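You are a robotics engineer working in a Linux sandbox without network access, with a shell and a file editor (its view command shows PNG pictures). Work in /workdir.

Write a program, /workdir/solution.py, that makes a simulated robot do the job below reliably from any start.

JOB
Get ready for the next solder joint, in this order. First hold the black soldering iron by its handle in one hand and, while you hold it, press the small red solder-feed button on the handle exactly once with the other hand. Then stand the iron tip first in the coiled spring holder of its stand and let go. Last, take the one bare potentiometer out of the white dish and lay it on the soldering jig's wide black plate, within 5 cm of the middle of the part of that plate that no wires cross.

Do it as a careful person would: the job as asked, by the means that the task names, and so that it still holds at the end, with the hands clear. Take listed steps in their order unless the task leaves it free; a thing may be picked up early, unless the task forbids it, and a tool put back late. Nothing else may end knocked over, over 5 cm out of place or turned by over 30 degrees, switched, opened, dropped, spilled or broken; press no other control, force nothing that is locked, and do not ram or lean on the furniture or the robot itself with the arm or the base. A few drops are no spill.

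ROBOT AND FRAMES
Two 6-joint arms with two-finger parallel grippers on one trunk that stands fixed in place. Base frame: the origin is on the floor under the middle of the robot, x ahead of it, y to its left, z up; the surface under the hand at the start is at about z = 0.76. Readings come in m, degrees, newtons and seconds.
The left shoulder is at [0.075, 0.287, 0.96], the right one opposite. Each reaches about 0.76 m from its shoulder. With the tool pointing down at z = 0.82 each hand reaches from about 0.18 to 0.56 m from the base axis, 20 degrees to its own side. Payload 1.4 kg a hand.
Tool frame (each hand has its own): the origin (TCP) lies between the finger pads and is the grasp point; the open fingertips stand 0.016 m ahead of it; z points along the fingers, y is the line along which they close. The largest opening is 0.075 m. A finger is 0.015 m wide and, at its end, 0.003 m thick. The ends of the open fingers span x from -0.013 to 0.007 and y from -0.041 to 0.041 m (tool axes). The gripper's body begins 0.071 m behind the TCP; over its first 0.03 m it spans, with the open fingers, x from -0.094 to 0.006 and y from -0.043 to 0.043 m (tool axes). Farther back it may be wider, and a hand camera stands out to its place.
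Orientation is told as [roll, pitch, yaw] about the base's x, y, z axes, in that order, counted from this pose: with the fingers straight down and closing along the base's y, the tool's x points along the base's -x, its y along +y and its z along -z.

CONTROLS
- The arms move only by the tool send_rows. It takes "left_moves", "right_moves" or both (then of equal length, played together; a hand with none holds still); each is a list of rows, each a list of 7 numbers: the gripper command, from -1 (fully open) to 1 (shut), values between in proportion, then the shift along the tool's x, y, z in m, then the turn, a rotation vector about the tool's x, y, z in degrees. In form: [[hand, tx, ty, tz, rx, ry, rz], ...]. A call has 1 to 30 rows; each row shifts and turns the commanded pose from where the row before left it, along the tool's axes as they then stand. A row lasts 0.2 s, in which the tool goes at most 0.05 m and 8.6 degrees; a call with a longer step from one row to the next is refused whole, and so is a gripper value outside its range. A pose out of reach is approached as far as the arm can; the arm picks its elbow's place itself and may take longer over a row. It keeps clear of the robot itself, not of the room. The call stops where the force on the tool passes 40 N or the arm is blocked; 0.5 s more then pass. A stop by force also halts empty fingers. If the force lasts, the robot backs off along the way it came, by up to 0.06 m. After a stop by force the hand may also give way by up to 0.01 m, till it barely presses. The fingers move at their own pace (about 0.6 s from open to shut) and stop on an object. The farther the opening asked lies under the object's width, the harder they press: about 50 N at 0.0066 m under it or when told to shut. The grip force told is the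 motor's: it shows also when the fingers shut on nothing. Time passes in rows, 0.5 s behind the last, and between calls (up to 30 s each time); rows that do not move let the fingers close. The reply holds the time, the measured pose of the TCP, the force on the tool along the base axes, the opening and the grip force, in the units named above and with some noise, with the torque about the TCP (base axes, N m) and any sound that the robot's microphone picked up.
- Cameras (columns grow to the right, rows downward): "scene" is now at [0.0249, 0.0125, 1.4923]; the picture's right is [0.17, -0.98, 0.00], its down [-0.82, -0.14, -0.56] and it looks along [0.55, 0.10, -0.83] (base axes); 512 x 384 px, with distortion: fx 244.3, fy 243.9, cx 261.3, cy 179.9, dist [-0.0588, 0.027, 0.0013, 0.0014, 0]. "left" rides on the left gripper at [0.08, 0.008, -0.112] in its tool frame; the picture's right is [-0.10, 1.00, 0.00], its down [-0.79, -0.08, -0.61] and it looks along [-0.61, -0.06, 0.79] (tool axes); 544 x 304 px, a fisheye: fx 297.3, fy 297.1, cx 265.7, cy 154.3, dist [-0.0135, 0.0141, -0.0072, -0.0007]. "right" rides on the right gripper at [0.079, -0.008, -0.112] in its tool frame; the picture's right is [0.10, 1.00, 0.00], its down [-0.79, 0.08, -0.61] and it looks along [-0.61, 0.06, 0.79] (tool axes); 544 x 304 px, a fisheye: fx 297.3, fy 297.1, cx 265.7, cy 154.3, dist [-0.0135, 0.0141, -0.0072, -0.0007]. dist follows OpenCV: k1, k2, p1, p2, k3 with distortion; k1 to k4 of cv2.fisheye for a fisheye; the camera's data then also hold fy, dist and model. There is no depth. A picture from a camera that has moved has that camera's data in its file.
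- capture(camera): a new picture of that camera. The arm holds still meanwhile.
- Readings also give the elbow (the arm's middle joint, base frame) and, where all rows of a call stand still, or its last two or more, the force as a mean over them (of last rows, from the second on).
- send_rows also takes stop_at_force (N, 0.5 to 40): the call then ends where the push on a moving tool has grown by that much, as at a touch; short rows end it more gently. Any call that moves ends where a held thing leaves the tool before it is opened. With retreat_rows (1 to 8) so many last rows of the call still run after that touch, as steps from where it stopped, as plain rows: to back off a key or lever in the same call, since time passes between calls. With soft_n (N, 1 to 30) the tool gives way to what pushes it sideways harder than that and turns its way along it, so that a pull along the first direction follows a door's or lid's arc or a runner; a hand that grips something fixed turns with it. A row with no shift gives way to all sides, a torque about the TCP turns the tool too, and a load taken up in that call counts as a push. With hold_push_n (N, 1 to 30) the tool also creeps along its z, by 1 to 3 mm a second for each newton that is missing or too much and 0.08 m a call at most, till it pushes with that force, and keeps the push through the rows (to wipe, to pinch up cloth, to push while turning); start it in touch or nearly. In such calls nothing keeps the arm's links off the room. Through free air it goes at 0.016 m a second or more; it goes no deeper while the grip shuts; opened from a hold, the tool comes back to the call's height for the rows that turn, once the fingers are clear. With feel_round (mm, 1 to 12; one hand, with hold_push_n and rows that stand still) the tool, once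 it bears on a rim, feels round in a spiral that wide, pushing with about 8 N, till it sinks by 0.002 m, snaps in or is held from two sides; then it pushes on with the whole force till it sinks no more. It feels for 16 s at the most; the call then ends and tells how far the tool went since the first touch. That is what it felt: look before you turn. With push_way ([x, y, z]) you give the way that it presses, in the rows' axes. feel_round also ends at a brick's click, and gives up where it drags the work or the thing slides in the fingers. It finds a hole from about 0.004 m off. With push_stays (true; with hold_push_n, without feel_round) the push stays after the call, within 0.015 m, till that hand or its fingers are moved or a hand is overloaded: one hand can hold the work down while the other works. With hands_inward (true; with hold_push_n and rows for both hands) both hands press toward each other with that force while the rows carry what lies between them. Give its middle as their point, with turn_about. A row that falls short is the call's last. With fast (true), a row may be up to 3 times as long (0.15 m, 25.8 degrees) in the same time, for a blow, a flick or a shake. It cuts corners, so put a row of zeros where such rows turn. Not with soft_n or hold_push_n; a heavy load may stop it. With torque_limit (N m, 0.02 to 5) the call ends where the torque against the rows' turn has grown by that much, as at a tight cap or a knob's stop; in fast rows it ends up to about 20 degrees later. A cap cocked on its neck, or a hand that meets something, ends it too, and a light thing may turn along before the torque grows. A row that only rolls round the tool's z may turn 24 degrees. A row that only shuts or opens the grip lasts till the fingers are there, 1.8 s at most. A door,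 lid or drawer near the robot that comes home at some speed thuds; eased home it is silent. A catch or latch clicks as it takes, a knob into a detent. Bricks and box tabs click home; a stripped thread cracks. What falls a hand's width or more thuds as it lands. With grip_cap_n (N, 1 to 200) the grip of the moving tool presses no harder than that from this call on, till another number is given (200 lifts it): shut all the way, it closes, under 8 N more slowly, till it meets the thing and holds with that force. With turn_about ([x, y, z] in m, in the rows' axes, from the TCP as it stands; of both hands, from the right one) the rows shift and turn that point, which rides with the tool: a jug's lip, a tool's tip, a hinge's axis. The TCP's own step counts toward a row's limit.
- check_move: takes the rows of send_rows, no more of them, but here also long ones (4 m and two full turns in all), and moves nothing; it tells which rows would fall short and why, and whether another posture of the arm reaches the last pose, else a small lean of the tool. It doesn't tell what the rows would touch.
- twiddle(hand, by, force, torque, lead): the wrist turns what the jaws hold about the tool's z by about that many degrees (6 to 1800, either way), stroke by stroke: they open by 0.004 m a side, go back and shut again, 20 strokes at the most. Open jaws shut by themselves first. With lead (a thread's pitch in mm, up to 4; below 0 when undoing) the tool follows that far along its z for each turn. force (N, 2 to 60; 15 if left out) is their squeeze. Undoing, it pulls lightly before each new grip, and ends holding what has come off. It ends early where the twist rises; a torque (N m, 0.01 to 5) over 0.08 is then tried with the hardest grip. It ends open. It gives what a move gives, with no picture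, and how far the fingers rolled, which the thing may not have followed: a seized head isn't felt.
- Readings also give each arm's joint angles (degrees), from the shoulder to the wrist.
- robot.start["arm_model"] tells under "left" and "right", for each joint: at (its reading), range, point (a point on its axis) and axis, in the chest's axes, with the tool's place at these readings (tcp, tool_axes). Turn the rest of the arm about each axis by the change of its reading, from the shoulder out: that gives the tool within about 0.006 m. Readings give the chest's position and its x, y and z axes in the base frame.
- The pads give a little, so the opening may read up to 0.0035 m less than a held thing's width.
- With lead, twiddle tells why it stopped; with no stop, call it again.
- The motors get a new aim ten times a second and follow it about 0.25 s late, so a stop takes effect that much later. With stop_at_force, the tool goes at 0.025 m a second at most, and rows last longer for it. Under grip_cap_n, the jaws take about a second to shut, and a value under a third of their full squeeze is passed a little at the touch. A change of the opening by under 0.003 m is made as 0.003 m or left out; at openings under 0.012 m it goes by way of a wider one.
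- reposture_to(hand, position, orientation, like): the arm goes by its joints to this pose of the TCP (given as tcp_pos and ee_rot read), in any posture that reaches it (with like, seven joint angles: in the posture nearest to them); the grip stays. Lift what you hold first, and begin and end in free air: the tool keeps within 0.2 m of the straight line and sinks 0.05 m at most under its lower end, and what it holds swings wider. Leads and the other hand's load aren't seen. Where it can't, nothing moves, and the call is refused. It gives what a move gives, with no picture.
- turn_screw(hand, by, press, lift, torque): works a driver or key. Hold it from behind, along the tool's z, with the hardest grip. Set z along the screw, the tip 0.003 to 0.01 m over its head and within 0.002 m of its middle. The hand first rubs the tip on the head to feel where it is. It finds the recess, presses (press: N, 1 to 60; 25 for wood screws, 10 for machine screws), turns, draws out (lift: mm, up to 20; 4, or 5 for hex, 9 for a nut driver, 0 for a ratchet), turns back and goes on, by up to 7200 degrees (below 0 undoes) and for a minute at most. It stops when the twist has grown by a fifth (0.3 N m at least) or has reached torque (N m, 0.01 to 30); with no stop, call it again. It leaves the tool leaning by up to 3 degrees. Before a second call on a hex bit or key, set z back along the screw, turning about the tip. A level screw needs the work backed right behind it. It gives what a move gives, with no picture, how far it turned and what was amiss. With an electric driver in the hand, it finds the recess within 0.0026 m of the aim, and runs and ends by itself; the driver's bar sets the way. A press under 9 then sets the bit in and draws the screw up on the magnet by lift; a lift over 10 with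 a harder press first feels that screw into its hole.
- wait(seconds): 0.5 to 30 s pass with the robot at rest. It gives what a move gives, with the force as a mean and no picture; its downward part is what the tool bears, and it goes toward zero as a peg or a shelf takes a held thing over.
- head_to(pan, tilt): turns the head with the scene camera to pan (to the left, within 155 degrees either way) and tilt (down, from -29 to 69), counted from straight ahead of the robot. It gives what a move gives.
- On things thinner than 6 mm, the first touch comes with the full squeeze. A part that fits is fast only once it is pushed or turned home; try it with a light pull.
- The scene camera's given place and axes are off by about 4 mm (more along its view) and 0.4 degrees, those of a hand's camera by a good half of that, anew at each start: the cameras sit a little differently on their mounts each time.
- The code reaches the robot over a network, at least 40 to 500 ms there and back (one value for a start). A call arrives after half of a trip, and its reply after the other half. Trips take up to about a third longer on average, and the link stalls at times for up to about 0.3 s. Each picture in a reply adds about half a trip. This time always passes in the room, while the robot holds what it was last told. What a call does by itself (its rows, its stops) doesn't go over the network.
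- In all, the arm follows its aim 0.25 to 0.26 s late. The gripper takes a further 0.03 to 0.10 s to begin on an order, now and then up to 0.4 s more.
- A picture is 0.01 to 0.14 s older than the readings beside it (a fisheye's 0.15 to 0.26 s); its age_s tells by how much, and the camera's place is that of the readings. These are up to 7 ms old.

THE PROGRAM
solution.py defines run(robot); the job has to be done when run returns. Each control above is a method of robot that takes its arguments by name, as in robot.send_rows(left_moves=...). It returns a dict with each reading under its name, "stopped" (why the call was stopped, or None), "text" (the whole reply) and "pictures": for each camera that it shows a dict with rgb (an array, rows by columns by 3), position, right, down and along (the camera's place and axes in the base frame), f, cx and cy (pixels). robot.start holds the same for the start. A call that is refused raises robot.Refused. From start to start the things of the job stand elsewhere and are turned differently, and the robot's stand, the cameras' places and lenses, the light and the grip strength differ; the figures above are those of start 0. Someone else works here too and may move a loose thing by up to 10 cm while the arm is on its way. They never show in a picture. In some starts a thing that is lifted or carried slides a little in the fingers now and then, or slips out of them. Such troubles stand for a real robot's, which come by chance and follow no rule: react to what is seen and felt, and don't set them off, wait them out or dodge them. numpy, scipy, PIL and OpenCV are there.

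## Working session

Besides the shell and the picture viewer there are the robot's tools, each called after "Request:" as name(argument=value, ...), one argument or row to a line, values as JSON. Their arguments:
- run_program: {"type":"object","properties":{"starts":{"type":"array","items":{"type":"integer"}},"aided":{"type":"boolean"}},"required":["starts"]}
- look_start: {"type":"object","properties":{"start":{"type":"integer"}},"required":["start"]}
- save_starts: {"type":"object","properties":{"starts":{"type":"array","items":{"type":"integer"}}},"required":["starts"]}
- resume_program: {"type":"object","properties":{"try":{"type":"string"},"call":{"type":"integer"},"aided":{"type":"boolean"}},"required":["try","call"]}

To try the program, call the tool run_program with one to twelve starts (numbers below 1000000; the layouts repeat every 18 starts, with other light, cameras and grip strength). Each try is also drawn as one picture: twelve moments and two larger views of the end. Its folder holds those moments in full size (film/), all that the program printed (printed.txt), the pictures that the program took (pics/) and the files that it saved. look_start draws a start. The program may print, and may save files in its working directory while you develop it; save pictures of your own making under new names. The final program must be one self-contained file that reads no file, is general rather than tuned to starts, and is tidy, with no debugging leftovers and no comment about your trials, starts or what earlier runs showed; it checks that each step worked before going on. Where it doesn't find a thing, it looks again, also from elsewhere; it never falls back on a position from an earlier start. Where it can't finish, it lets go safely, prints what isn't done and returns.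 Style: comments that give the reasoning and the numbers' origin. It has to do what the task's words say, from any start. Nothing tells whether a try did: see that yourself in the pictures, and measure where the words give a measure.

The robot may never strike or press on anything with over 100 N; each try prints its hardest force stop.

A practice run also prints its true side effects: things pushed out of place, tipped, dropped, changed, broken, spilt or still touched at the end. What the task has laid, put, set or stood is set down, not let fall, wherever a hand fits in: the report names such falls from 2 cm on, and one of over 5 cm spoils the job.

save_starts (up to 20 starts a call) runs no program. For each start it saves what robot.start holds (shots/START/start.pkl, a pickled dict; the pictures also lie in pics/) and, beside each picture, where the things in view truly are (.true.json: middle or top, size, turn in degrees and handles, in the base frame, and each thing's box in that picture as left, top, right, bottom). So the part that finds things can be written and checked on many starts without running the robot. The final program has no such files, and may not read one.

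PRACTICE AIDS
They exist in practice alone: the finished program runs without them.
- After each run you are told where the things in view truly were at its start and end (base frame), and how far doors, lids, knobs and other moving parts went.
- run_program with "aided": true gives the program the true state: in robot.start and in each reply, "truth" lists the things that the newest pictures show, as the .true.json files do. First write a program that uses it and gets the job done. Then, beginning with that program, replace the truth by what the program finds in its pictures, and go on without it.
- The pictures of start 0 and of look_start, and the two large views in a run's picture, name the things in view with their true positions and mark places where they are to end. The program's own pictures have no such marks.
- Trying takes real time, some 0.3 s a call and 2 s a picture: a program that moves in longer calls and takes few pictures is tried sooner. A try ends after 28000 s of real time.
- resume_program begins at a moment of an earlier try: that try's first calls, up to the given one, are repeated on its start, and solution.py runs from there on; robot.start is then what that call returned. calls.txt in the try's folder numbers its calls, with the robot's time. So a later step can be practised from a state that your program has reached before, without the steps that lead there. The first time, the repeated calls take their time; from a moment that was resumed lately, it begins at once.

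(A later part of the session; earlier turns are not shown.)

```bash
cd /workdir; wc -l src/*; cat build.sh; cat tmp/wrapper.py
```

```text
  147 src/a_geom.py
  326 src/b_vision.py
  258 src/c_motion.py
  597 src/d_job.py
 1328 total
#!/bin/sh
cd /workdir; cat src/[a-z]_*.py > job.py
# dev wrapper: runs job.py with logging
import sys, pickle, traceback; sys.path.insert(0,'/workdir')
import numpy as np, job
np.set_printoptions(precision=4,suppress=True,linewidth=200)
class Spy:
    def __init__(s,robot): s._r=robot; s.start=robot.start; s.Refused=robot.Refused; s.last=robot.start; s.log=[]; s.truth=None; s.n=0; s.out=open('dev.txt','w'); s.npic=0
    def __getattr__(s,name):
        def call(**kw):
            r=getattr(s._r,name)(**kw); s.n+=1
            if name=='capture':
                c=kw['camera']; s.truth=r.get('truth')
                s.log.append(dict(cam=c,pic=r['pictures'][c],read={k:v for k,v in s.last.items() if k not in('pictures','arm_model','truth','text')},truth=s.truth,call=s.n,tag=''))
            else:
                s.last=r
                x=[l for l in r['text'].split('\n') if 'heard' in l]
                if x or r['stopped']: s.say('  *',r['stopped'] or '',x)
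            return r
        return call
    def say(s,*a):
        print(f'[c{s.n} p{len(s.log)-1} t{s.last["clock"]}]',*[f'{v:.4g}' if isinstance(v,float) else v for v in a],file=s.out,flush=True)
        if s.log and not s.log[-1]['tag']: s.log[-1]['tag']=str(a[0])
def run(robot):
    spy=Spy(robot); job.log=spy.say; job.print=spy.say
    def debug(rig,tag,*a):
        T={t['name']:t for t in reversed(spy.truth or [])}
        if 'soldering iron' in T and 'solder feed button' in T and 'spring holder' in T and tag=='measure':
            i,u=T['soldering iron'],T['solder feed button']; n=-job.unit(u['axis']); B=np.array(u['centre'])-0.011*n; t=B-np.array(i['handles'][0]); t=job.unit(t-n*(t@n))
            M=np.array(T['spring holder']['top'])+[0.002,0.001,0.065]; tip=B+0.114*t
            spy.say('   true ',((B+t*(M[2]-B[2])/t[2])-M)*1000,np.degrees(job.flat(t/t[2])),tip[2]-M[2])
    job.Rig.debug=debug
    try: job.run(spy)
    except Exception: spy.say(traceback.format_exc()); print('CRASH')
    finally: pickle.dump(spy.log,open('log.pkl','wb'))
```

```bash
cd /workdir; cat src/a_geom.py src/b_vision.py
```

```text
"""Get ready for the next solder joint.

The right hand picks the iron up, the left presses its feed button once, the right stands the
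iron in its coil, and the left moves the potentiometer from the dish to the jig's plate.

The head camera is coarse but true, so it says roughly where things are. The hands truly lie
millimetres and degrees from their readings, so each fine step is measured with a hand camera,
between the very two things that have to meet.
"""
import contextlib
import copy

import cv2
import numpy as np
from scipy.spatial.transform import Rotation

UP = np.array([0.0, 0.0, 1.0])

# Sizes and heights of the things (m), measured on the bench, whose top is at 0.76.
BENCH_Z = 0.76
IRON_Z = 0.771           # the lying iron's axis
BUTTON_OVER_AXIS = 0.013
BUTTON_LENGTH = 0.014    # along the iron; it is 0.008 wide
TIP_AHEAD = 0.114        # from the button's middle to the tip
MOUTH_Z = 0.842          # the coil's top turn
MOUTH_RADIUS = 0.013
COIL_DEPTH = 0.067       # from the mouth down to where the tip rests
POT_Z = 0.773            # the middle of the potentiometer's can, which is 0.014 wide
DISH_Z = 0.763           # the dish's floor
PLATE_Z = 0.779

# The robot's hands, in tool axes.
FINGERTIP = np.array([-0.003, 0.0, 0.016])    # the middle of the shut fingers' end
FLANK = np.array([-0.002, -0.004, -0.001])     # the flat outside of one shut finger
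HAND_CAMERA = np.array([0.08, 0.008, -0.112])
FULL_OPENING = 0.075


class Trouble(Exception):
    """A step didn't work out; the text says what was seen or felt."""


# ---------------------------------------------------------------------------- geometry

def unit(v):
    v = np.asarray(v, float)
    return v / np.linalg.norm(v, axis=-1, keepdims=True)


def flat(v):
    return np.asarray(v, float) * [1, 1, 0]


def level(degrees):
    """The level unit vector with this heading."""
    return np.array([np.cos(np.radians(degrees)), np.sin(np.radians(degrees)), 0.0])


def heading(v):
    return np.degrees(np.arctan2(v[1], v[0]))


def turned(axis, degrees):
    return cv2.Rodrigues(unit(axis) * np.radians(degrees))[0]


def turn_between(a, b):
    """The rotation vector (degrees, in a's axes) that takes orientation a to b."""
    return Rotation.from_matrix(a.T @ b).as_rotvec(degrees=True)


def tool_axes(ahead, above, angle):
    """Tool axes with the fingers `angle` off `ahead`, away from `above`, the camera ahead."""
    c, s = np.cos(np.radians(angle)), np.sin(np.radians(angle))
    x, z = s * ahead + c * above, c * ahead - s * above
    return np.column_stack([x, np.cross(z, x), z])


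class Picture:
    """A picture with its camera's lens and place."""

    def __init__(self, data):
        self.rgb = np.asarray(data["rgb"], np.float32)
        self.place = np.array(data["position"], float)
        self.axes = np.array([data["right"], data["down"], data["along"]], float).T
        self.focal = np.array([data["f"], data["fy"]])
        self.centre = np.array([data["cx"], data["cy"]])
        self.dist = np.array(data["dist"], float)
        self.fisheye = data["model"] == "fisheye"
        self.free = np.ones(self.rgb.shape[:2], np.float32)

    def hide_hand(self, tcp, axes, gap):
        """Mark the pixels that the camera's own fingers and gripper body fill."""
        for side in (-1, 1):
            # A finger is a wedge, from its end to the gripper's body; 2 mm are added all round.
            corners = [(x, side * (gap / 2 + y), z) for z, xs, ys in (
                (0.019, (-0.012, 0.007), (-0.002, 0.006)),
                (-0.055, (-0.05, 0.007), (-0.002, 0.034))) for x in xs for y in ys]
            outline = self.pixel(tcp + np.array(corners) @ axes.T)
            cv2.fillConvexPoly(self.free, cv2.convexHull(np.int32(outline)), 0)
        self.free[int(self.pixel(tcp + axes @ [0, 0, -0.055])[1]):, 80:-80] = 0

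    def _bend(self, ideal):
        """The lens: ideal image coordinates (angles, for a fisheye) to distorted ones."""
        a, b = ideal[..., 0], ideal[..., 1]
        r2 = a * a + b * b
        if self.fisheye:
            return ideal * np.polyval([*self.dist[::-1], 1], r2)[..., None]
        k1, k2, p1, p2, k3 = self.dist
        gain = np.polyval([k3, k2, k1, 1], r2)
        return np.stack([a * gain + 2 * p1 * a * b + p2 * (r2 + 2 * a * a),
                         b * gain + 2 * p2 * a * b + p1 * (r2 + 2 * b * b)], -1)

    def pixel(self, points):
        seen = (np.asarray(points, float) - self.place) @ self.axes
        across, depth = seen[..., :2], seen[..., 2:]
        if self.fisheye:
            radius = np.linalg.norm(across, axis=-1, keepdims=True) + 1e-12
            ideal = across * np.arctan2(radius, depth) / radius
        else:
            ideal = across / np.maximum(depth, 1e-3)
        return self._bend(ideal) * self.focal + self.centre

    def ray(self, pixels):
        bent = (np.asarray(pixels, float) - self.centre) / self.focal
        ideal = bent.copy()
        for _ in range(8):
            ideal += bent - self._bend(ideal)
        radius = np.linalg.norm(ideal, axis=-1, keepdims=True) + 1e-12
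        depth = radius / np.tan(radius) if self.fisheye else np.ones_like(radius)
        return unit(np.concatenate([ideal, depth], -1)) @ self.axes.T

    def at_height(self, pixels, z):
        """Where the pixels' rays meet the level z."""
        ray = self.ray(pixels)
        return self.place + ray * (z - self.place[2]) / ray[..., 2:]

    def anchor(self, seen_at, true_place):
        """Turn the camera's axes so that what it sees at one place comes to lie at the other."""
        seen, true = unit(seen_at - self.place), unit(true_place - self.place)
        self.axes = cv2.Rodrigues(np.cross(seen, true))[0] @ self.axes

    def sample(self, points):
        """The colours at a grid of points, and how freely each is seen (0 to 1)."""
        at = np.clip(self.pixel(points), -9, 9999).astype(np.float32)
        return [cv2.remap(image, at[..., 0], at[..., 1], cv2.INTER_LINEAR)
                for image in (self.rgb, self.free)]


# ------------------------------------------------------------------------------ vision
# Light and exposure vary, so brightness is only compared by ratios (differences of logs).

def shade(rgb):
    """Log brightness. Green parts black things best from the green mat."""
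    return np.log(rgb[..., 1] + 6)


def redness(rgb):
    """About 0 for grey, 0.2 for brass or cardboard, 0.4 and more for the button."""
    red, other = rgb[..., 0], np.maximum(rgb[..., 1], rgb[..., 2])
    return np.maximum(red - other, 0) / (red + other + 12)


def greenness(rgb):
    """About 0 for grey, 0.3 and more for the mat."""
    return (rgb[..., 1] - rgb[..., 0]) / (rgb[..., 1] + rgb[..., 0] + 12)


class TopView:
    """A picture redrawn from above on a level plane, where shapes have their true sizes."""

    def __init__(self, picture, middle, half, z, step):
        self.step = step
        nx, ny = (np.broadcast_to(half, 2) / step).astype(int)
        x, y = np.mgrid[-nx:nx + 1, -ny:ny + 1] * step
        self.points = np.stack([x + middle[0], y + middle[1], np.full(x.shape, z)], -1)
        self.picture = picture
        self.rgb, free = picture.sample(self.points)
        self.seen = (free > 0.99).astype(np.float32)

    def stencil(self, half, degrees=0.0):
        """Coordinates along and across a heading, from which to cut shapes."""
        n = int(half / self.step) + 1
        x, y = np.mgrid[-n:n + 1, -n:n + 1] * self.step
        c, s, _ = level(degrees)
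        return c * x + s * y, c * y - s * x

    def mean(self, image, shape):
        """The image's mean over the shape put at each point; NaN if mostly unseen."""
        kernel = shape.astype(np.float32) / shape.sum()
        total, part = (cv2.filter2D(a.astype(np.float32), -1, kernel,
                                    borderType=cv2.BORDER_CONSTANT)
                       for a in (image * self.seen, self.seen))
        return np.where(part > 0.3, total / np.maximum(part, 0.3), np.nan)

    def ring(self, image, inner, outer, sectors=8):
        """The means over the sectors of a ring round each point."""
        u, v = self.stencil(outer)
        sector = (np.arctan2(v, u) / (2 * np.pi) * sectors + 0.5) % sectors // 1
        band = within(np.hypot(u, v), inner, outer)
        return np.array([self.mean(image, band & (sector == i)) for i in range(sectors)])

    def disc(self, image, radius):
        return self.mean(image, np.hypot(*self.stencil(radius)) <= radius)

    def middle(self, weight):
        return np.average(self.points.reshape(-1, 3), 0, weight.ravel() + 1e-12)

    def peaks(self, score, least, apart=0.03):
        """The indices of the score's local peaks over `least`, best first."""
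        score = np.nan_to_num(score, nan=-9.0).astype(np.float32)
        size = 2 * int(apart / self.step) + 1
        top = (score == cv2.dilate(score, np.ones((size, size)))) & (score > least)
        return sorted(map(tuple, np.argwhere(top)), key=lambda index: -score[index])


def within(values, low, high):
    return (values >= low) & (values <= high)


def bench_view(picture, z, step):
    """All of the bench that an arm can reach."""
    return TopView(picture, (0.47, 0.0), (0.33, 0.56), z, step)


def iron_fit(picture, button, degrees):
    """How well an iron with this button fits each heading; about 1 at best.

    The handle is black from 0.085 behind the button to 0.018 before it and 0.019 wide, and
    the feed hose adds 0.007 on its left. A bright band and a brass nut lie 0.02 to 0.05 ahead.
    """
    ahead = np.array([level(d) for d in degrees])[:, None, None]
    left = np.cross(UP, ahead)

    def strip(along, across, measure=shade):
        points = (button - UP * BUTTON_OVER_AXIS + ahead * np.array(along)[:, None, None]
                  + left * np.array(across)[:, None])
        rgb, free = picture.sample(points.reshape(len(degrees), -1, 3))
        return np.where(free > 0.99, measure(rgb), np.nan).reshape(points.shape[:-1]).mean(-1)

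    def vote(step):
        # The mat is 0.5 brighter than the handle; white paper counts no more than that.
        return np.nan_to_num(np.clip(step / 0.5, -1, 1), nan=0.2).mean(-1)

    handle = np.r_[-0.085:-0.012:0.004, 0.012:0.018:0.003]
    black = strip(handle, [-0.0075, -0.005, -0.002, 0.002, 0.005])
    beside_button = np.fmin(black[:, -3], black[:, -1])[:, None]
    return (-0.5 * vote(np.maximum(strip(handle, [0.0], greenness) - 0.12, 0) * 3)
            + 0.4 * vote(strip(handle, [-0.012, -0.014]) - black)
            + 0.2 * vote(strip(handle, [0.020, 0.023]) - black)
            + 0.3 * vote(0.5 - 1.5 * abs(black - beside_button))
            + 0.2 * vote(strip([0.023, 0.025, 0.040, 0.044, 0.048], [-0.002, 0.002]) - beside_button))


def find_irons(view, degrees=np.arange(0.0, 360.0, 1.5)):
    """Red spots on black handles in a view at the button's height: (place, heading), best first."""
    red = redness(view.rgb)
    spot = view.disc(red, 0.004) - np.sort(np.nan_to_num(view.ring(red, 0.011, 0.016)), 0)[-3]
    found = []
    for i, j in view.peaks(spot, 0.07, apart=0.012)[:60]:
        n = int(0.011 / view.step)
        near = np.s_[max(i - n, 0):i + n + 1, max(j - n, 0):j + n + 1]
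        weight = np.clip(red[near] - red[near].max() / 2, 0, 0.08) * view.seen[near] + 1e-9
        place = np.average(view.points[near].reshape(-1, 3), 0, weight.ravel())
        fit = iron_fit(view.picture, place, degrees)
        best = degrees[np.argmax(fit)]
        # The fit's top is a few degrees wide: take its middle.
        off = (degrees - best + 180) % 360 - 180
        weight = np.clip(fit - fit.max() + 0.06, 0, None) * (abs(off) < 15)
        found.append((fit.max() + min(spot[i, j], 0.3), place, best + np.average(off, 0, weight)))
    return [(place, degrees) for score, place, degrees in sorted(found, key=lambda f: -f[0])
            if score > 0.9]


def find_mouth(view):
    """The coil's mouth in a view at its height: a very black disc with a lighter rim; or None."""
    brightness = shade(view.rgb)
    rim = np.sort(view.ring(brightness, 0.014, 0.020), 0)[:3].mean(0)
    core = view.disc(brightness, 0.009)
    # It lies 1.8 and more under its rim and 2.7 under the paper; a spool's hole under 1.5.
    black = core < np.percentile(brightness[view.seen > 0], 97) - 1.9
    for index in view.peaks(np.where(black, rim - core, np.nan), 1.2)[:1]:
        near = np.linalg.norm(view.points - view.points[index], axis=-1) < 0.016
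        weight = np.clip((rim[index] + core[index]) / 2 - brightness, 0, 0.4) * near
        return view.middle(weight)
    return None


def find_dish(view):
    """The weighing dish: a pale, even floor in a rim of 0.148 by 0.105. (middle, heading) or None."""
    brightness = shade(view.rgb)
    slope = [cv2.Sobel(brightness, -1, *order) / 8 for order in ((0, 1), (1, 0))]
    # White on beige, the rim changes by only 0.04 a step: no edge counts for more.
    rough = np.minimum(np.hypot(*slope) / 0.04, 1)
    pale = brightness - np.percentile(brightness, 95)
    headings, scores = np.arange(0, 180, 7.5), []
    for degrees in headings:
        u, v = view.stencil(0.1, degrees)
        c, s, _ = level(degrees)
        along, across = (np.minimum(abs(a * slope[0] + b * slope[1]) / 0.04, 1)
                         for a, b in ((c, s), (-s, c)))
        sides = [view.mean(along, (abs(u - end) < 0.006) & (abs(v) < 0.04))
                 for end in (-0.071, 0.071)]
        sides += [view.mean(across, (abs(v - end) < 0.006) & (abs(u) < 0.06))
                  for end in (-0.05, 0.05)]
        floor = (abs(u) < 0.056) & (abs(v) < 0.034)
        score = np.min(sides, 0) - view.mean(rough, floor)
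        scores.append(np.where(view.mean(pale, floor) > -0.35, score, -1))
    scores = np.nan_to_num(scores, nan=-1)
    # The rim of a real dish scores 0.4 and more.
    for index in view.peaks(scores.max(0), 0.28)[:1]:
        return view.points[index], headings[scores.argmax(0)[index]]
    return None


def find_pots(picture, middle, half, z=POT_Z):
    """Specks like a bare potentiometer round a place: (place, score), best first.

    Such a speck has edges in all directions within 0.011, even ground round it and no red or
    yellow wire. A hand's camera scores the potentiometer 0.35 and more, the head 0.15 and more.
    """
    view = TopView(picture, middle, half + 0.025, z, 0.001)
    brightness = cv2.GaussianBlur(shade(view.rgb + 20), (0, 0), 0.8)
    gx, gy = np.gradient(brightness)
    slope = np.hypot(gx, gy) + 1e-9
    edges = np.clip((slope - 0.012) / 0.036, 0, 1) * cv2.erode(view.seen, np.ones((5, 5)))
    one_way = np.hypot(*(view.disc(edges * part / slope ** 2, 0.011)
                         for part in (gx * gx - gy * gy, 2 * gx * gy)))
    round_about = np.sort(np.nan_to_num(view.ring(edges, 0.017, 0.023)), 0)[3:-1].mean(0)
    wires = 12 * view.disc(np.maximum(redness(view.rgb) - 0.1, 0), 0.018)
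    score = view.disc(edges, 0.011) - one_way - round_about - wires
    found = []
    for index in view.peaks(score, 0.1, 0.015):
        place = view.middle(edges * (np.linalg.norm(view.points - view.points[index], axis=-1) < 0.014))
        if np.linalg.norm(flat(place - middle)) < half:
            found.append((place, score[index]))
    return found


def find_plate(picture):
    """The middle of the wire-free part of the jig's plate, or None.

    The plate is black, 0.088 by 0.186, with the jig's amber strip beside one long edge.
    """
    view = bench_view(picture, PLATE_Z, 0.004)
    brightness = shade(view.rgb)
    dark = (brightness < np.percentile(brightness, 95) - 0.55) & (greenness(view.rgb) < 0.15)
    amber = np.clip((view.rgb[..., 0] - view.rgb[..., 2]) / (view.rgb.sum(-1) + 18) / 0.2, 0, 1)
    headings, scores = np.arange(0, 360, 7.5), []
    for degrees in headings:
        u, v = view.stencil(0.15, degrees)
        long, wide = abs(u) < 0.09, abs(v) < 0.044
        scores.append(view.mean(dark, long & wide)
                      - 0.5 * view.mean(dark, long & within(abs(v), 0.048, 0.06))
                      - 0.3 * view.mean(dark, wide & within(abs(u), 0.097, 0.11))
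                      + 0.7 * view.mean(amber, long & within(v, 0.072, 0.105)))
    scores = np.nan_to_num(scores, nan=-1)
    # The jig scores about 1.4, other black things without a red or amber neighbour under 1.
    for index in view.peaks(scores.max(0), 1.1):
        middle, ahead = view.points[index], level(headings[scores.argmax(0)[index]])
        along, across = np.arange(-0.093, 0.094, 0.002), np.arange(-0.036, 0.037, 0.003)
        face = middle + along[:, None, None] * ahead + across[:, None] * np.cross(UP, ahead)
        red = redness(picture.sample(face)[0]).mean(1)
        ends = np.r_[along[0], along[red > np.percentile(red, 30) + 0.04], along[-1]]
        longest = np.argmax(np.diff(ends))
        if np.diff(ends)[longest] > 0.085:
            return middle + ahead * ends[longest:longest + 2].mean()
    return None


def plate_below(picture, place):
    """Whether a hand's camera sees the black plate all round this place."""
    view = TopView(picture, place, 0.022, PLATE_Z, 0.002)
    dark = shade(view.rgb) < np.percentile(shade(picture.rgb), 95) - 0.55
    share = np.average(dark & (greenness(view.rgb) < 0.15), weights=view.seen + 1e-9)
    log("plate share", share, view.seen.mean())
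    return share > 0.5


def flow(before, after):
    """By which pixels the room's corners have shifted between two pictures of a hand's camera."""
    # Local contrast alone is compared, since the exposure may have changed.
    a, b = (np.uint8(np.clip(128 + 150 * (cv2.GaussianBlur(x, (0, 0), 1.2)
                                          - cv2.GaussianBlur(x, (0, 0), 8)), 0, 255))
            for x in (shade(before.rgb + 15), shade(after.rgb + 15)))
    room = cv2.erode(np.uint8(before.free), np.ones((21, 21)))
    corners = cv2.goodFeaturesToTrack(a, 60, 0.02, 15, mask=room, blockSize=7)
    if corners is None:
        return np.zeros((1, 2))
    return (cv2.calcOpticalFlowPyrLK(a, b, corners, None)[0] - corners)[:, 0]


def red_spot(picture, expected, slack):
    """The red blob on a black handle nearest to where the button is expected, as a mask; or None."""
    rgb = cv2.GaussianBlur(picture.rgb, (0, 0), 0.8)
    # The wires are red too, but thin: the opening takes them out.
    red = ((redness(rgb) > 0.24) & (rgb[..., 1] < 1.35 * rgb[..., 2] + 6)).astype(np.uint8)
    red = cv2.morphologyEx(red, cv2.MORPH_OPEN, np.ones((3, 3)))
    count, labels, stats, middles = cv2.connectedComponentsWithStats(red)
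    off = np.linalg.norm(middles - picture.pixel(expected), axis=1)
    blobs = [k for k in range(1, count) if stats[k, cv2.CC_STAT_AREA] >= 25 and off[k] < slack]
    return labels == min(blobs, key=lambda k: off[k]) if blobs else None


def pixels_of(mask):
    return np.argwhere(mask)[:, ::-1].astype(float)


# The iron's front, as rods: from and to (m ahead of the button), radius, and how far each
# end lies to the left. They are the handle, nut, barrel, tip, hose and the solder's feed tube.
IRON_RODS = [(-0.08, 0.036, 0.0095, 0, 0), (0.036, 0.050, 0.006, 0, 0),
             (0.050, 0.100, 0.0027, 0, 0), (0.100, 0.113, 0.001, 0, 0),
             (-0.08, 0.052, 0.003, 0.013, 0.013), (0.052, 0.104, 0.0015, 0.013, 0.003)]


def what_changed(empty, picture, plane):
    """On a grid of points: 1 where something has come into view, -1 where not, 0 if unknown."""
    (then, free), (now, _) = empty.sample(plane), picture.sample(plane)
    then, now = (cv2.GaussianBlur(np.log(rgb + 15), (0, 0), 0.8) for rgb in (then, now))
    # Exposure and the hand's soft shadow change whole rows alike.
    gain = np.median(now - then, axis=1, keepdims=True).astype(np.float32)
    then += cv2.blur(gain, (1, 61)).reshape(-1, 1, 3)
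    # A hand's camera may have crept by a pixel, the head's has not.
    slack = np.ones((3, 3) if picture.fisheye else (1, 1))
    change = np.maximum(now - cv2.dilate(then, slack), cv2.erode(then, slack) - now).max(-1)
    change = np.clip((change - 0.14) / 0.08, -1, 1)    # grain stays under 0.08
    # Before black things the black handle changes nothing.
    black = then.max(-1) < np.log(np.percentile(empty.rgb, 95) / 5 + 15)
    return np.where(black & (change < 0), 0.2 * change, change) * (free > 0.99)


def sight_iron(empty, picture, mouth, tip_height, reach, left, length):
    """The upright iron as one camera sees it over the coil.

    The iron is what has changed since the picture `empty`. Both are redrawn on the upright
    plane through the mouth that faces the camera, and the iron's outline is laid on the change,
    with its tip within `reach` of `tip_height`. Returns the plane's level axis, the iron's offset
    along it at the mouth's height, its lean (m for each m of height), the tip's height over the
    mouth, and how well it matched (1 at best, 0 with no iron).
    """
    step, leans = 0.001, np.arange(-0.36, 0.361, 0.015)
    sight = mouth - picture.place
    across, away = unit(np.cross(sight, UP)), unit(flat(sight))
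    steep = -sight[2] / np.linalg.norm(flat(sight))
    # Seen from above, the holding fingers hide more of the iron's length.
    up, side = np.mgrid[-0.012:length - 0.025 * steep:step, -0.03:0.0301:step]
    rods = np.full(up.shape, np.inf)
    for start, end, radius, left_start, left_end in IRON_RODS:
        for s in np.linspace(0, 1, 80):
            off = left * (left_start + s * (left_end - left_start))
            height = TIP_AHEAD - (start + s * (end - start)) + off @ away * steep
            rods = np.minimum(rods, np.hypot(side - off @ across, (up - height) / steep) - radius)
    # Blur widens the change by about a pixel. A band round the outline has to be unchanged.
    edge = 1.1 * np.linalg.norm(sight) / picture.focal[0]
    outline = np.float32(np.clip((edge - rods) / 0.001, -1, 1) * (rods < edge + 0.006))

    height, side = np.mgrid[tip_height - reach - 0.012:tip_height + reach + length:step,
                            -0.12:0.1201:step]
    change = what_changed(empty, picture, mouth + height[..., None] * UP + side[..., None] * across)
    change = np.float32(change * (height > (MOUTH_RADIUS + 0.003) * steep))    # not the coil
    scores = []
    for lean in leans:
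        shear = np.float32([[1, -lean, -lean * height[0, 0] / step - 40], [0, 1, 0]])
        upright = cv2.warpAffine(change, shear, (161, len(change)))
        agreed, known = (cv2.matchTemplate(a, b, cv2.TM_CCORR)[:int(2 * reach / step)]
                         for a, b in ((upright, outline), (abs(upright), abs(outline))))
        scores.append(agreed / (known + 0.05 * abs(outline).sum()))
    scores = np.array(scores)
    top = np.clip(scores - scores.max() + 0.03, 0, None)
    lean, rise, offset = (np.average(grid, weights=top) for grid in np.indices(scores.shape))
    sight_iron.debug = (change, outline, height, scores)
    return (across, offset * step - 0.05, np.interp(lean, np.arange(len(leans)), leans),
            tip_height - reach + rise * step, scores.max())
```

```bash
cd /workdir; cat src/c_motion.py
```

```text
# ------------------------------------------------------------------------------ motion

class Arm:
    """One arm: its latest readings and its kinematics. A pose is (TCP, tool axes)."""

    JOINTS = [0, 1, 3, 4, 5, 6]    # the third of the seven readings is a dummy

    def __init__(self, rig, side):
        self.rig, self.side = rig, side
        self.grip = -1.0
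        model = rig.reading["arm_model"][side]
        chest = np.array(rig.reading["chest position"])
        self.zero, self.limits, points, directions = (
            np.array(model[key], float)[self.JOINTS] for key in ("at", "range", "point", "axis"))
        self.points, self.directions = points + chest, unit(directions)
        self.rest = (np.array(model["tcp"]) + chest,
                     Rotation.from_matrix(np.array(model["tool_axes"]).T).as_matrix())

    def _read(self, name):
        return np.array(self.rig.reading[f"{self.side}_{name}"], float)

    @property
    def tcp(self):
        return self._read("tcp_pos")

    @property
    def axes(self):
        turn = Rotation.from_euler("xyz", self._read("ee_rot"), degrees=True)
        return turn.as_matrix() @ np.diag([-1.0, 1.0, -1.0])

    @property
    def gap(self):
        return float(self._read("finger_gap"))

    @property
    def joints(self):
        return self._read("joint angles")[self.JOINTS]

    def set_opening(self, gap):
        """The opening that the following rows ask for; 0 shuts the fingers."""
        self.grip = 1 - 2 * gap / FULL_OPENING

    def _chain(self, joints):
        turn, shift, points, directions = np.eye(3), np.zeros(3), [], []
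        for point, direction, angle in zip(self.points, self.directions, joints - self.zero):
            points.append(turn @ point + shift)
            directions.append(turn @ direction)
            own = turned(direction, angle)
            turn, shift = turn @ own, shift + turn @ (point - own @ point)
        return turn @ self.rest[0] + shift, turn @ self.rest[1], np.array(points), np.array(directions)

    def pose_at(self, joints):
        return self._chain(joints)[:2]

    def solve(self, pose):
        """Elbow-up joint angles for a pose (damped least squares), or None."""
        joints = np.array([10.0, 30.0, 90.0, 30.0, 90.0, 0.0])
        for _ in range(40):
            tcp, axes, points, directions = self._chain(joints)
            # A radian of turn weighs as 0.2 m, the hand's length.
            error = np.r_[pose[0] - tcp, 0.2 * cv2.Rodrigues(pose[1] @ axes.T)[0].ravel()]
            if np.linalg.norm(error) < 3e-4:
                return joints
            slope = np.r_[np.cross(directions, tcp - points).T, 0.2 * directions.T]
            step = np.linalg.solve(slope.T @ slope + 1e-4 * np.eye(6), slope.T @ error)
            step *= min(1.0, 0.4 / abs(step).max())
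            joints = np.clip(joints + np.degrees(step), *(self.limits + [2, -2]).T)
        return None

    def strain(self, *poses):
        """0 for poses that are held at ease, more near a joint's end, infinite out of reach.

        With the elbow bent by under 60 degrees the arm hunts about its aim by up to 0.01 m.
        """
        worst = 0.0
        for pose in poses:
            joints = self.solve(pose)
            if joints is None:
                return np.inf
            spare = abs(joints[:, None] - self.limits).min()
            worst = max(worst, max(65 - joints[2], 0) / 10 + max(12 - spare, 0) / 5)
        return worst


def easiest(options, strain):
    """The option with the least sum of its own cost and its strain; options are (cost, option)."""
    best, least = None, np.inf
    for cost, option in sorted(options, key=lambda pair: pair[0]):
        if cost >= least:
            break
        total = cost + strain(option)
        if total < least:
            best, least = option, total
    if best is None:
        raise Trouble("that place is out of reach")
    return best


class Rig:
    """The robot: moves, pictures and what it hears."""

    # Swung out to the sides and high, the arms leave the head a free view of the bench.
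    PARKED = np.array([-45.0, 0.0, 100.0, 75.0, 90.0, 0.0])

    def __init__(self, robot):
        self.robot, self.reading = robot, robot.start
        self.left, self.right = Arm(self, "left"), Arm(self, "right")
        self.clicks = 0

    def _note(self, reply):
        self.reading = reply
        self.clicks += sum(line.count("click") for line in reply["text"].splitlines()
                           if "heard" in line)
        return reply["stopped"]

    def wait(self, seconds=0.5):
        self._note(self.robot.wait(seconds=seconds))

    def head_to(self, pan, tilt):
        if abs(np.array(self.reading["head pan, tilt"]) - [pan, tilt]).max() > 1:
            self._note(self.robot.head_to(pan=pan, tilt=tilt))

    def follow(self, paths, **options):
        """Play a list of poses for each arm, a row a pose. Returns why it stopped, or None.

        Rows are steps from the commanded pose. Counting them from the measured pose makes up
        for the arm's standing off its command.
        """
        moves = {}
        for arm, path in paths.items():
            path = [(arm.tcp, arm.axes), *path]
            moves[f"{arm.side}_moves"] = [
                [float(v) for v in (arm.grip, *a[1].T @ (b[0] - a[0]), *turn_between(a[1], b[1]))]
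                for a, b in zip(path, path[1:])]
        for first in range(0, len(path) - 1, 30):
            part = {name: rows[first:first + 30] for name, rows in moves.items()}
            stopped = self._note(self.robot.send_rows(**part, **options))
            if stopped:
                return stopped
        return None

    def nudge(self, arm, axes, shifts):
        """Shift the command itself, a row a shift, while a load bends the hand off these axes."""
        rows = [[arm.grip, *map(float, shift @ axes), 0, 0, 0] for shift in shifts]
        return self._note(self.robot.send_rows(**{f"{arm.side}_moves": rows}))

    def _travel(self, ways, step, **options):
        """Follow each arm's way, a function from 0..1 to poses, in rows of at most `step`."""
        rows = 1
        for way in ways.values():
            marks = [way(s) for s in np.linspace(0, 1, 21)]
            for a, b in zip(marks, marks[1:]):
                # 7 degrees a row stay under the limit of 8.6.
                need = max(np.linalg.norm(b[0] - a[0]) / step,
                           np.linalg.norm(turn_between(a[1], b[1])) / 7)
                rows = max(rows, int(np.ceil(20 * need)))
        return self.follow({arm: [way((k + 1) / rows) for k in range(rows)]
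                            for arm, way in ways.items()}, **options)

    def glide(self, arm, tcp, axes=None, step=0.025, **options):
        """Go straight to a pose. Returns why it stopped, or None."""
        here, now = arm.tcp, arm.axes
        turn = turn_between(now, now if axes is None else axes)
        return self._travel({arm: lambda s: (
            here + s * (tcp - here), now @ Rotation.from_rotvec(s * turn, degrees=True).as_matrix())},
            step, **options)

    def move(self, arm, tcp, axes=None, step=0.025):
        """Glide through what should be free air."""
        stopped = self.glide(arm, tcp, axes, step)
        if stopped:
            raise Trouble(f"the {arm.side} hand was stopped: {stopped}")

    def place(self, arm, tcp, axes=None):
        """Move, and once more if friction has left the hand over 2 mm off.

        The soft wrist overshoots quick steps by 0.005 and more, so these are slow.
        """
        axes = arm.axes if axes is None else axes
        self.move(arm, tcp, axes, 0.008)
        if np.linalg.norm(arm.tcp - tcp) > 0.002:
            self.move(arm, tcp, axes, 0.004)

    def swing(self, goals):
        """Take arms far, joint by joint, never dipping below the lower end of the way."""
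        def way_of(arm, goal):
            start, end = arm.joints, goal if isinstance(goal, np.ndarray) else arm.solve(goal)
            if end is None:
                raise Trouble(f"the {arm.side} hand can't reach that place")
            lowest = min(arm.tcp[2], arm.pose_at(end)[0][2])

            def way(s):
                tcp, axes = arm.pose_at(start + s * (end - start))
                return np.maximum(tcp, [-9, -9, lowest]), axes
            return way
        stopped = self._travel({arm: way_of(arm, goal) for arm, goal in goals.items()}, 0.035)
        if stopped:
            raise Trouble(f"the arms were stopped: {stopped}")

    def rise(self, arm, z):
        """Straight up to this height. Friction eats up to 0.02 of a move that turns back."""
        for _ in range(2):
            if arm.tcp[2] < z - 0.005:
                self.move(arm, flat(arm.tcp) + UP * z)

    def park(self, *arms):
        away = [arm for arm in arms if abs(arm.joints - self.PARKED).max() > 10]
        for arm in away:
            self.rise(arm, 0.89)    # the fingertips then clear the coil and the tape roll
        if away:
            self.swing({arm: self.PARKED for arm in away})

    def touch_down(self, arm, expected):
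        """Lower the hand till it rests lightly on something, with the TCP near this height.

        Joint friction drowns a light touch in the force reading, but not in the height: three
        steps of 0.0015 lower a free hand by 0.003 and more, a resting one by under 0.001.
        The arm is so soft that these steps press with about 2 N.
        """
        highest = expected + 0.012    # the hand truly hangs up to 0.01 under its reading
        if arm.tcp[2] > highest + 0.008:
            self.move(arm, flat(arm.tcp) + UP * (highest + 0.005), step=0.003)
        heights = [arm.tcp[2]]
        while heights[-1] > expected - 0.009:
            stopped = self.nudge(arm, arm.axes, [-0.0015 * UP])
            if stopped:
                raise Trouble(f"the {arm.side} hand was stopped: {stopped}")
            heights.append(arm.tcp[2])
            # Until the hand is under way, the steps may only be taking up the joints' friction.
            steps = 3 if heights[-1] < min(highest, heights[0] - 0.003) else 12
            if len(heights) > steps and heights[-1 - steps] - heights[-1] < 0.0015:
                break
        log("creep", np.round((np.array(heights) - expected) * 1000, 1))
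        if heights[-1] > highest:
            raise Trouble(f"the {arm.side} hand met something on its way down")

    def fingers(self, arm, gap, **options):
        """Open or shut on the spot; a single still row lasts till the fingers are there."""
        arm.set_opening(gap)
        self.follow({arm: [(arm.tcp, arm.axes)]}, **options)

    def look(self, arm=None):
        """A picture of the head or of a hand."""
        if arm is None:
            return Picture(self.robot.capture(camera="scene")["pictures"]["scene"])
        # A hand's picture is older than its pose and is far off it while the arm still creeps.
        # So it is only trusted when the one before shows the same.
        before = None
        for _ in range(8):
            picture = Picture(self.robot.capture(camera=arm.side)["pictures"][arm.side])
            picture.hide_hand(arm.tcp, arm.axes, arm.gap)
            if before is not None and np.median(np.hypot(*flow(before, picture).T)) < 2.0:
                break
            before = picture
            self.wait()
        return picture
```

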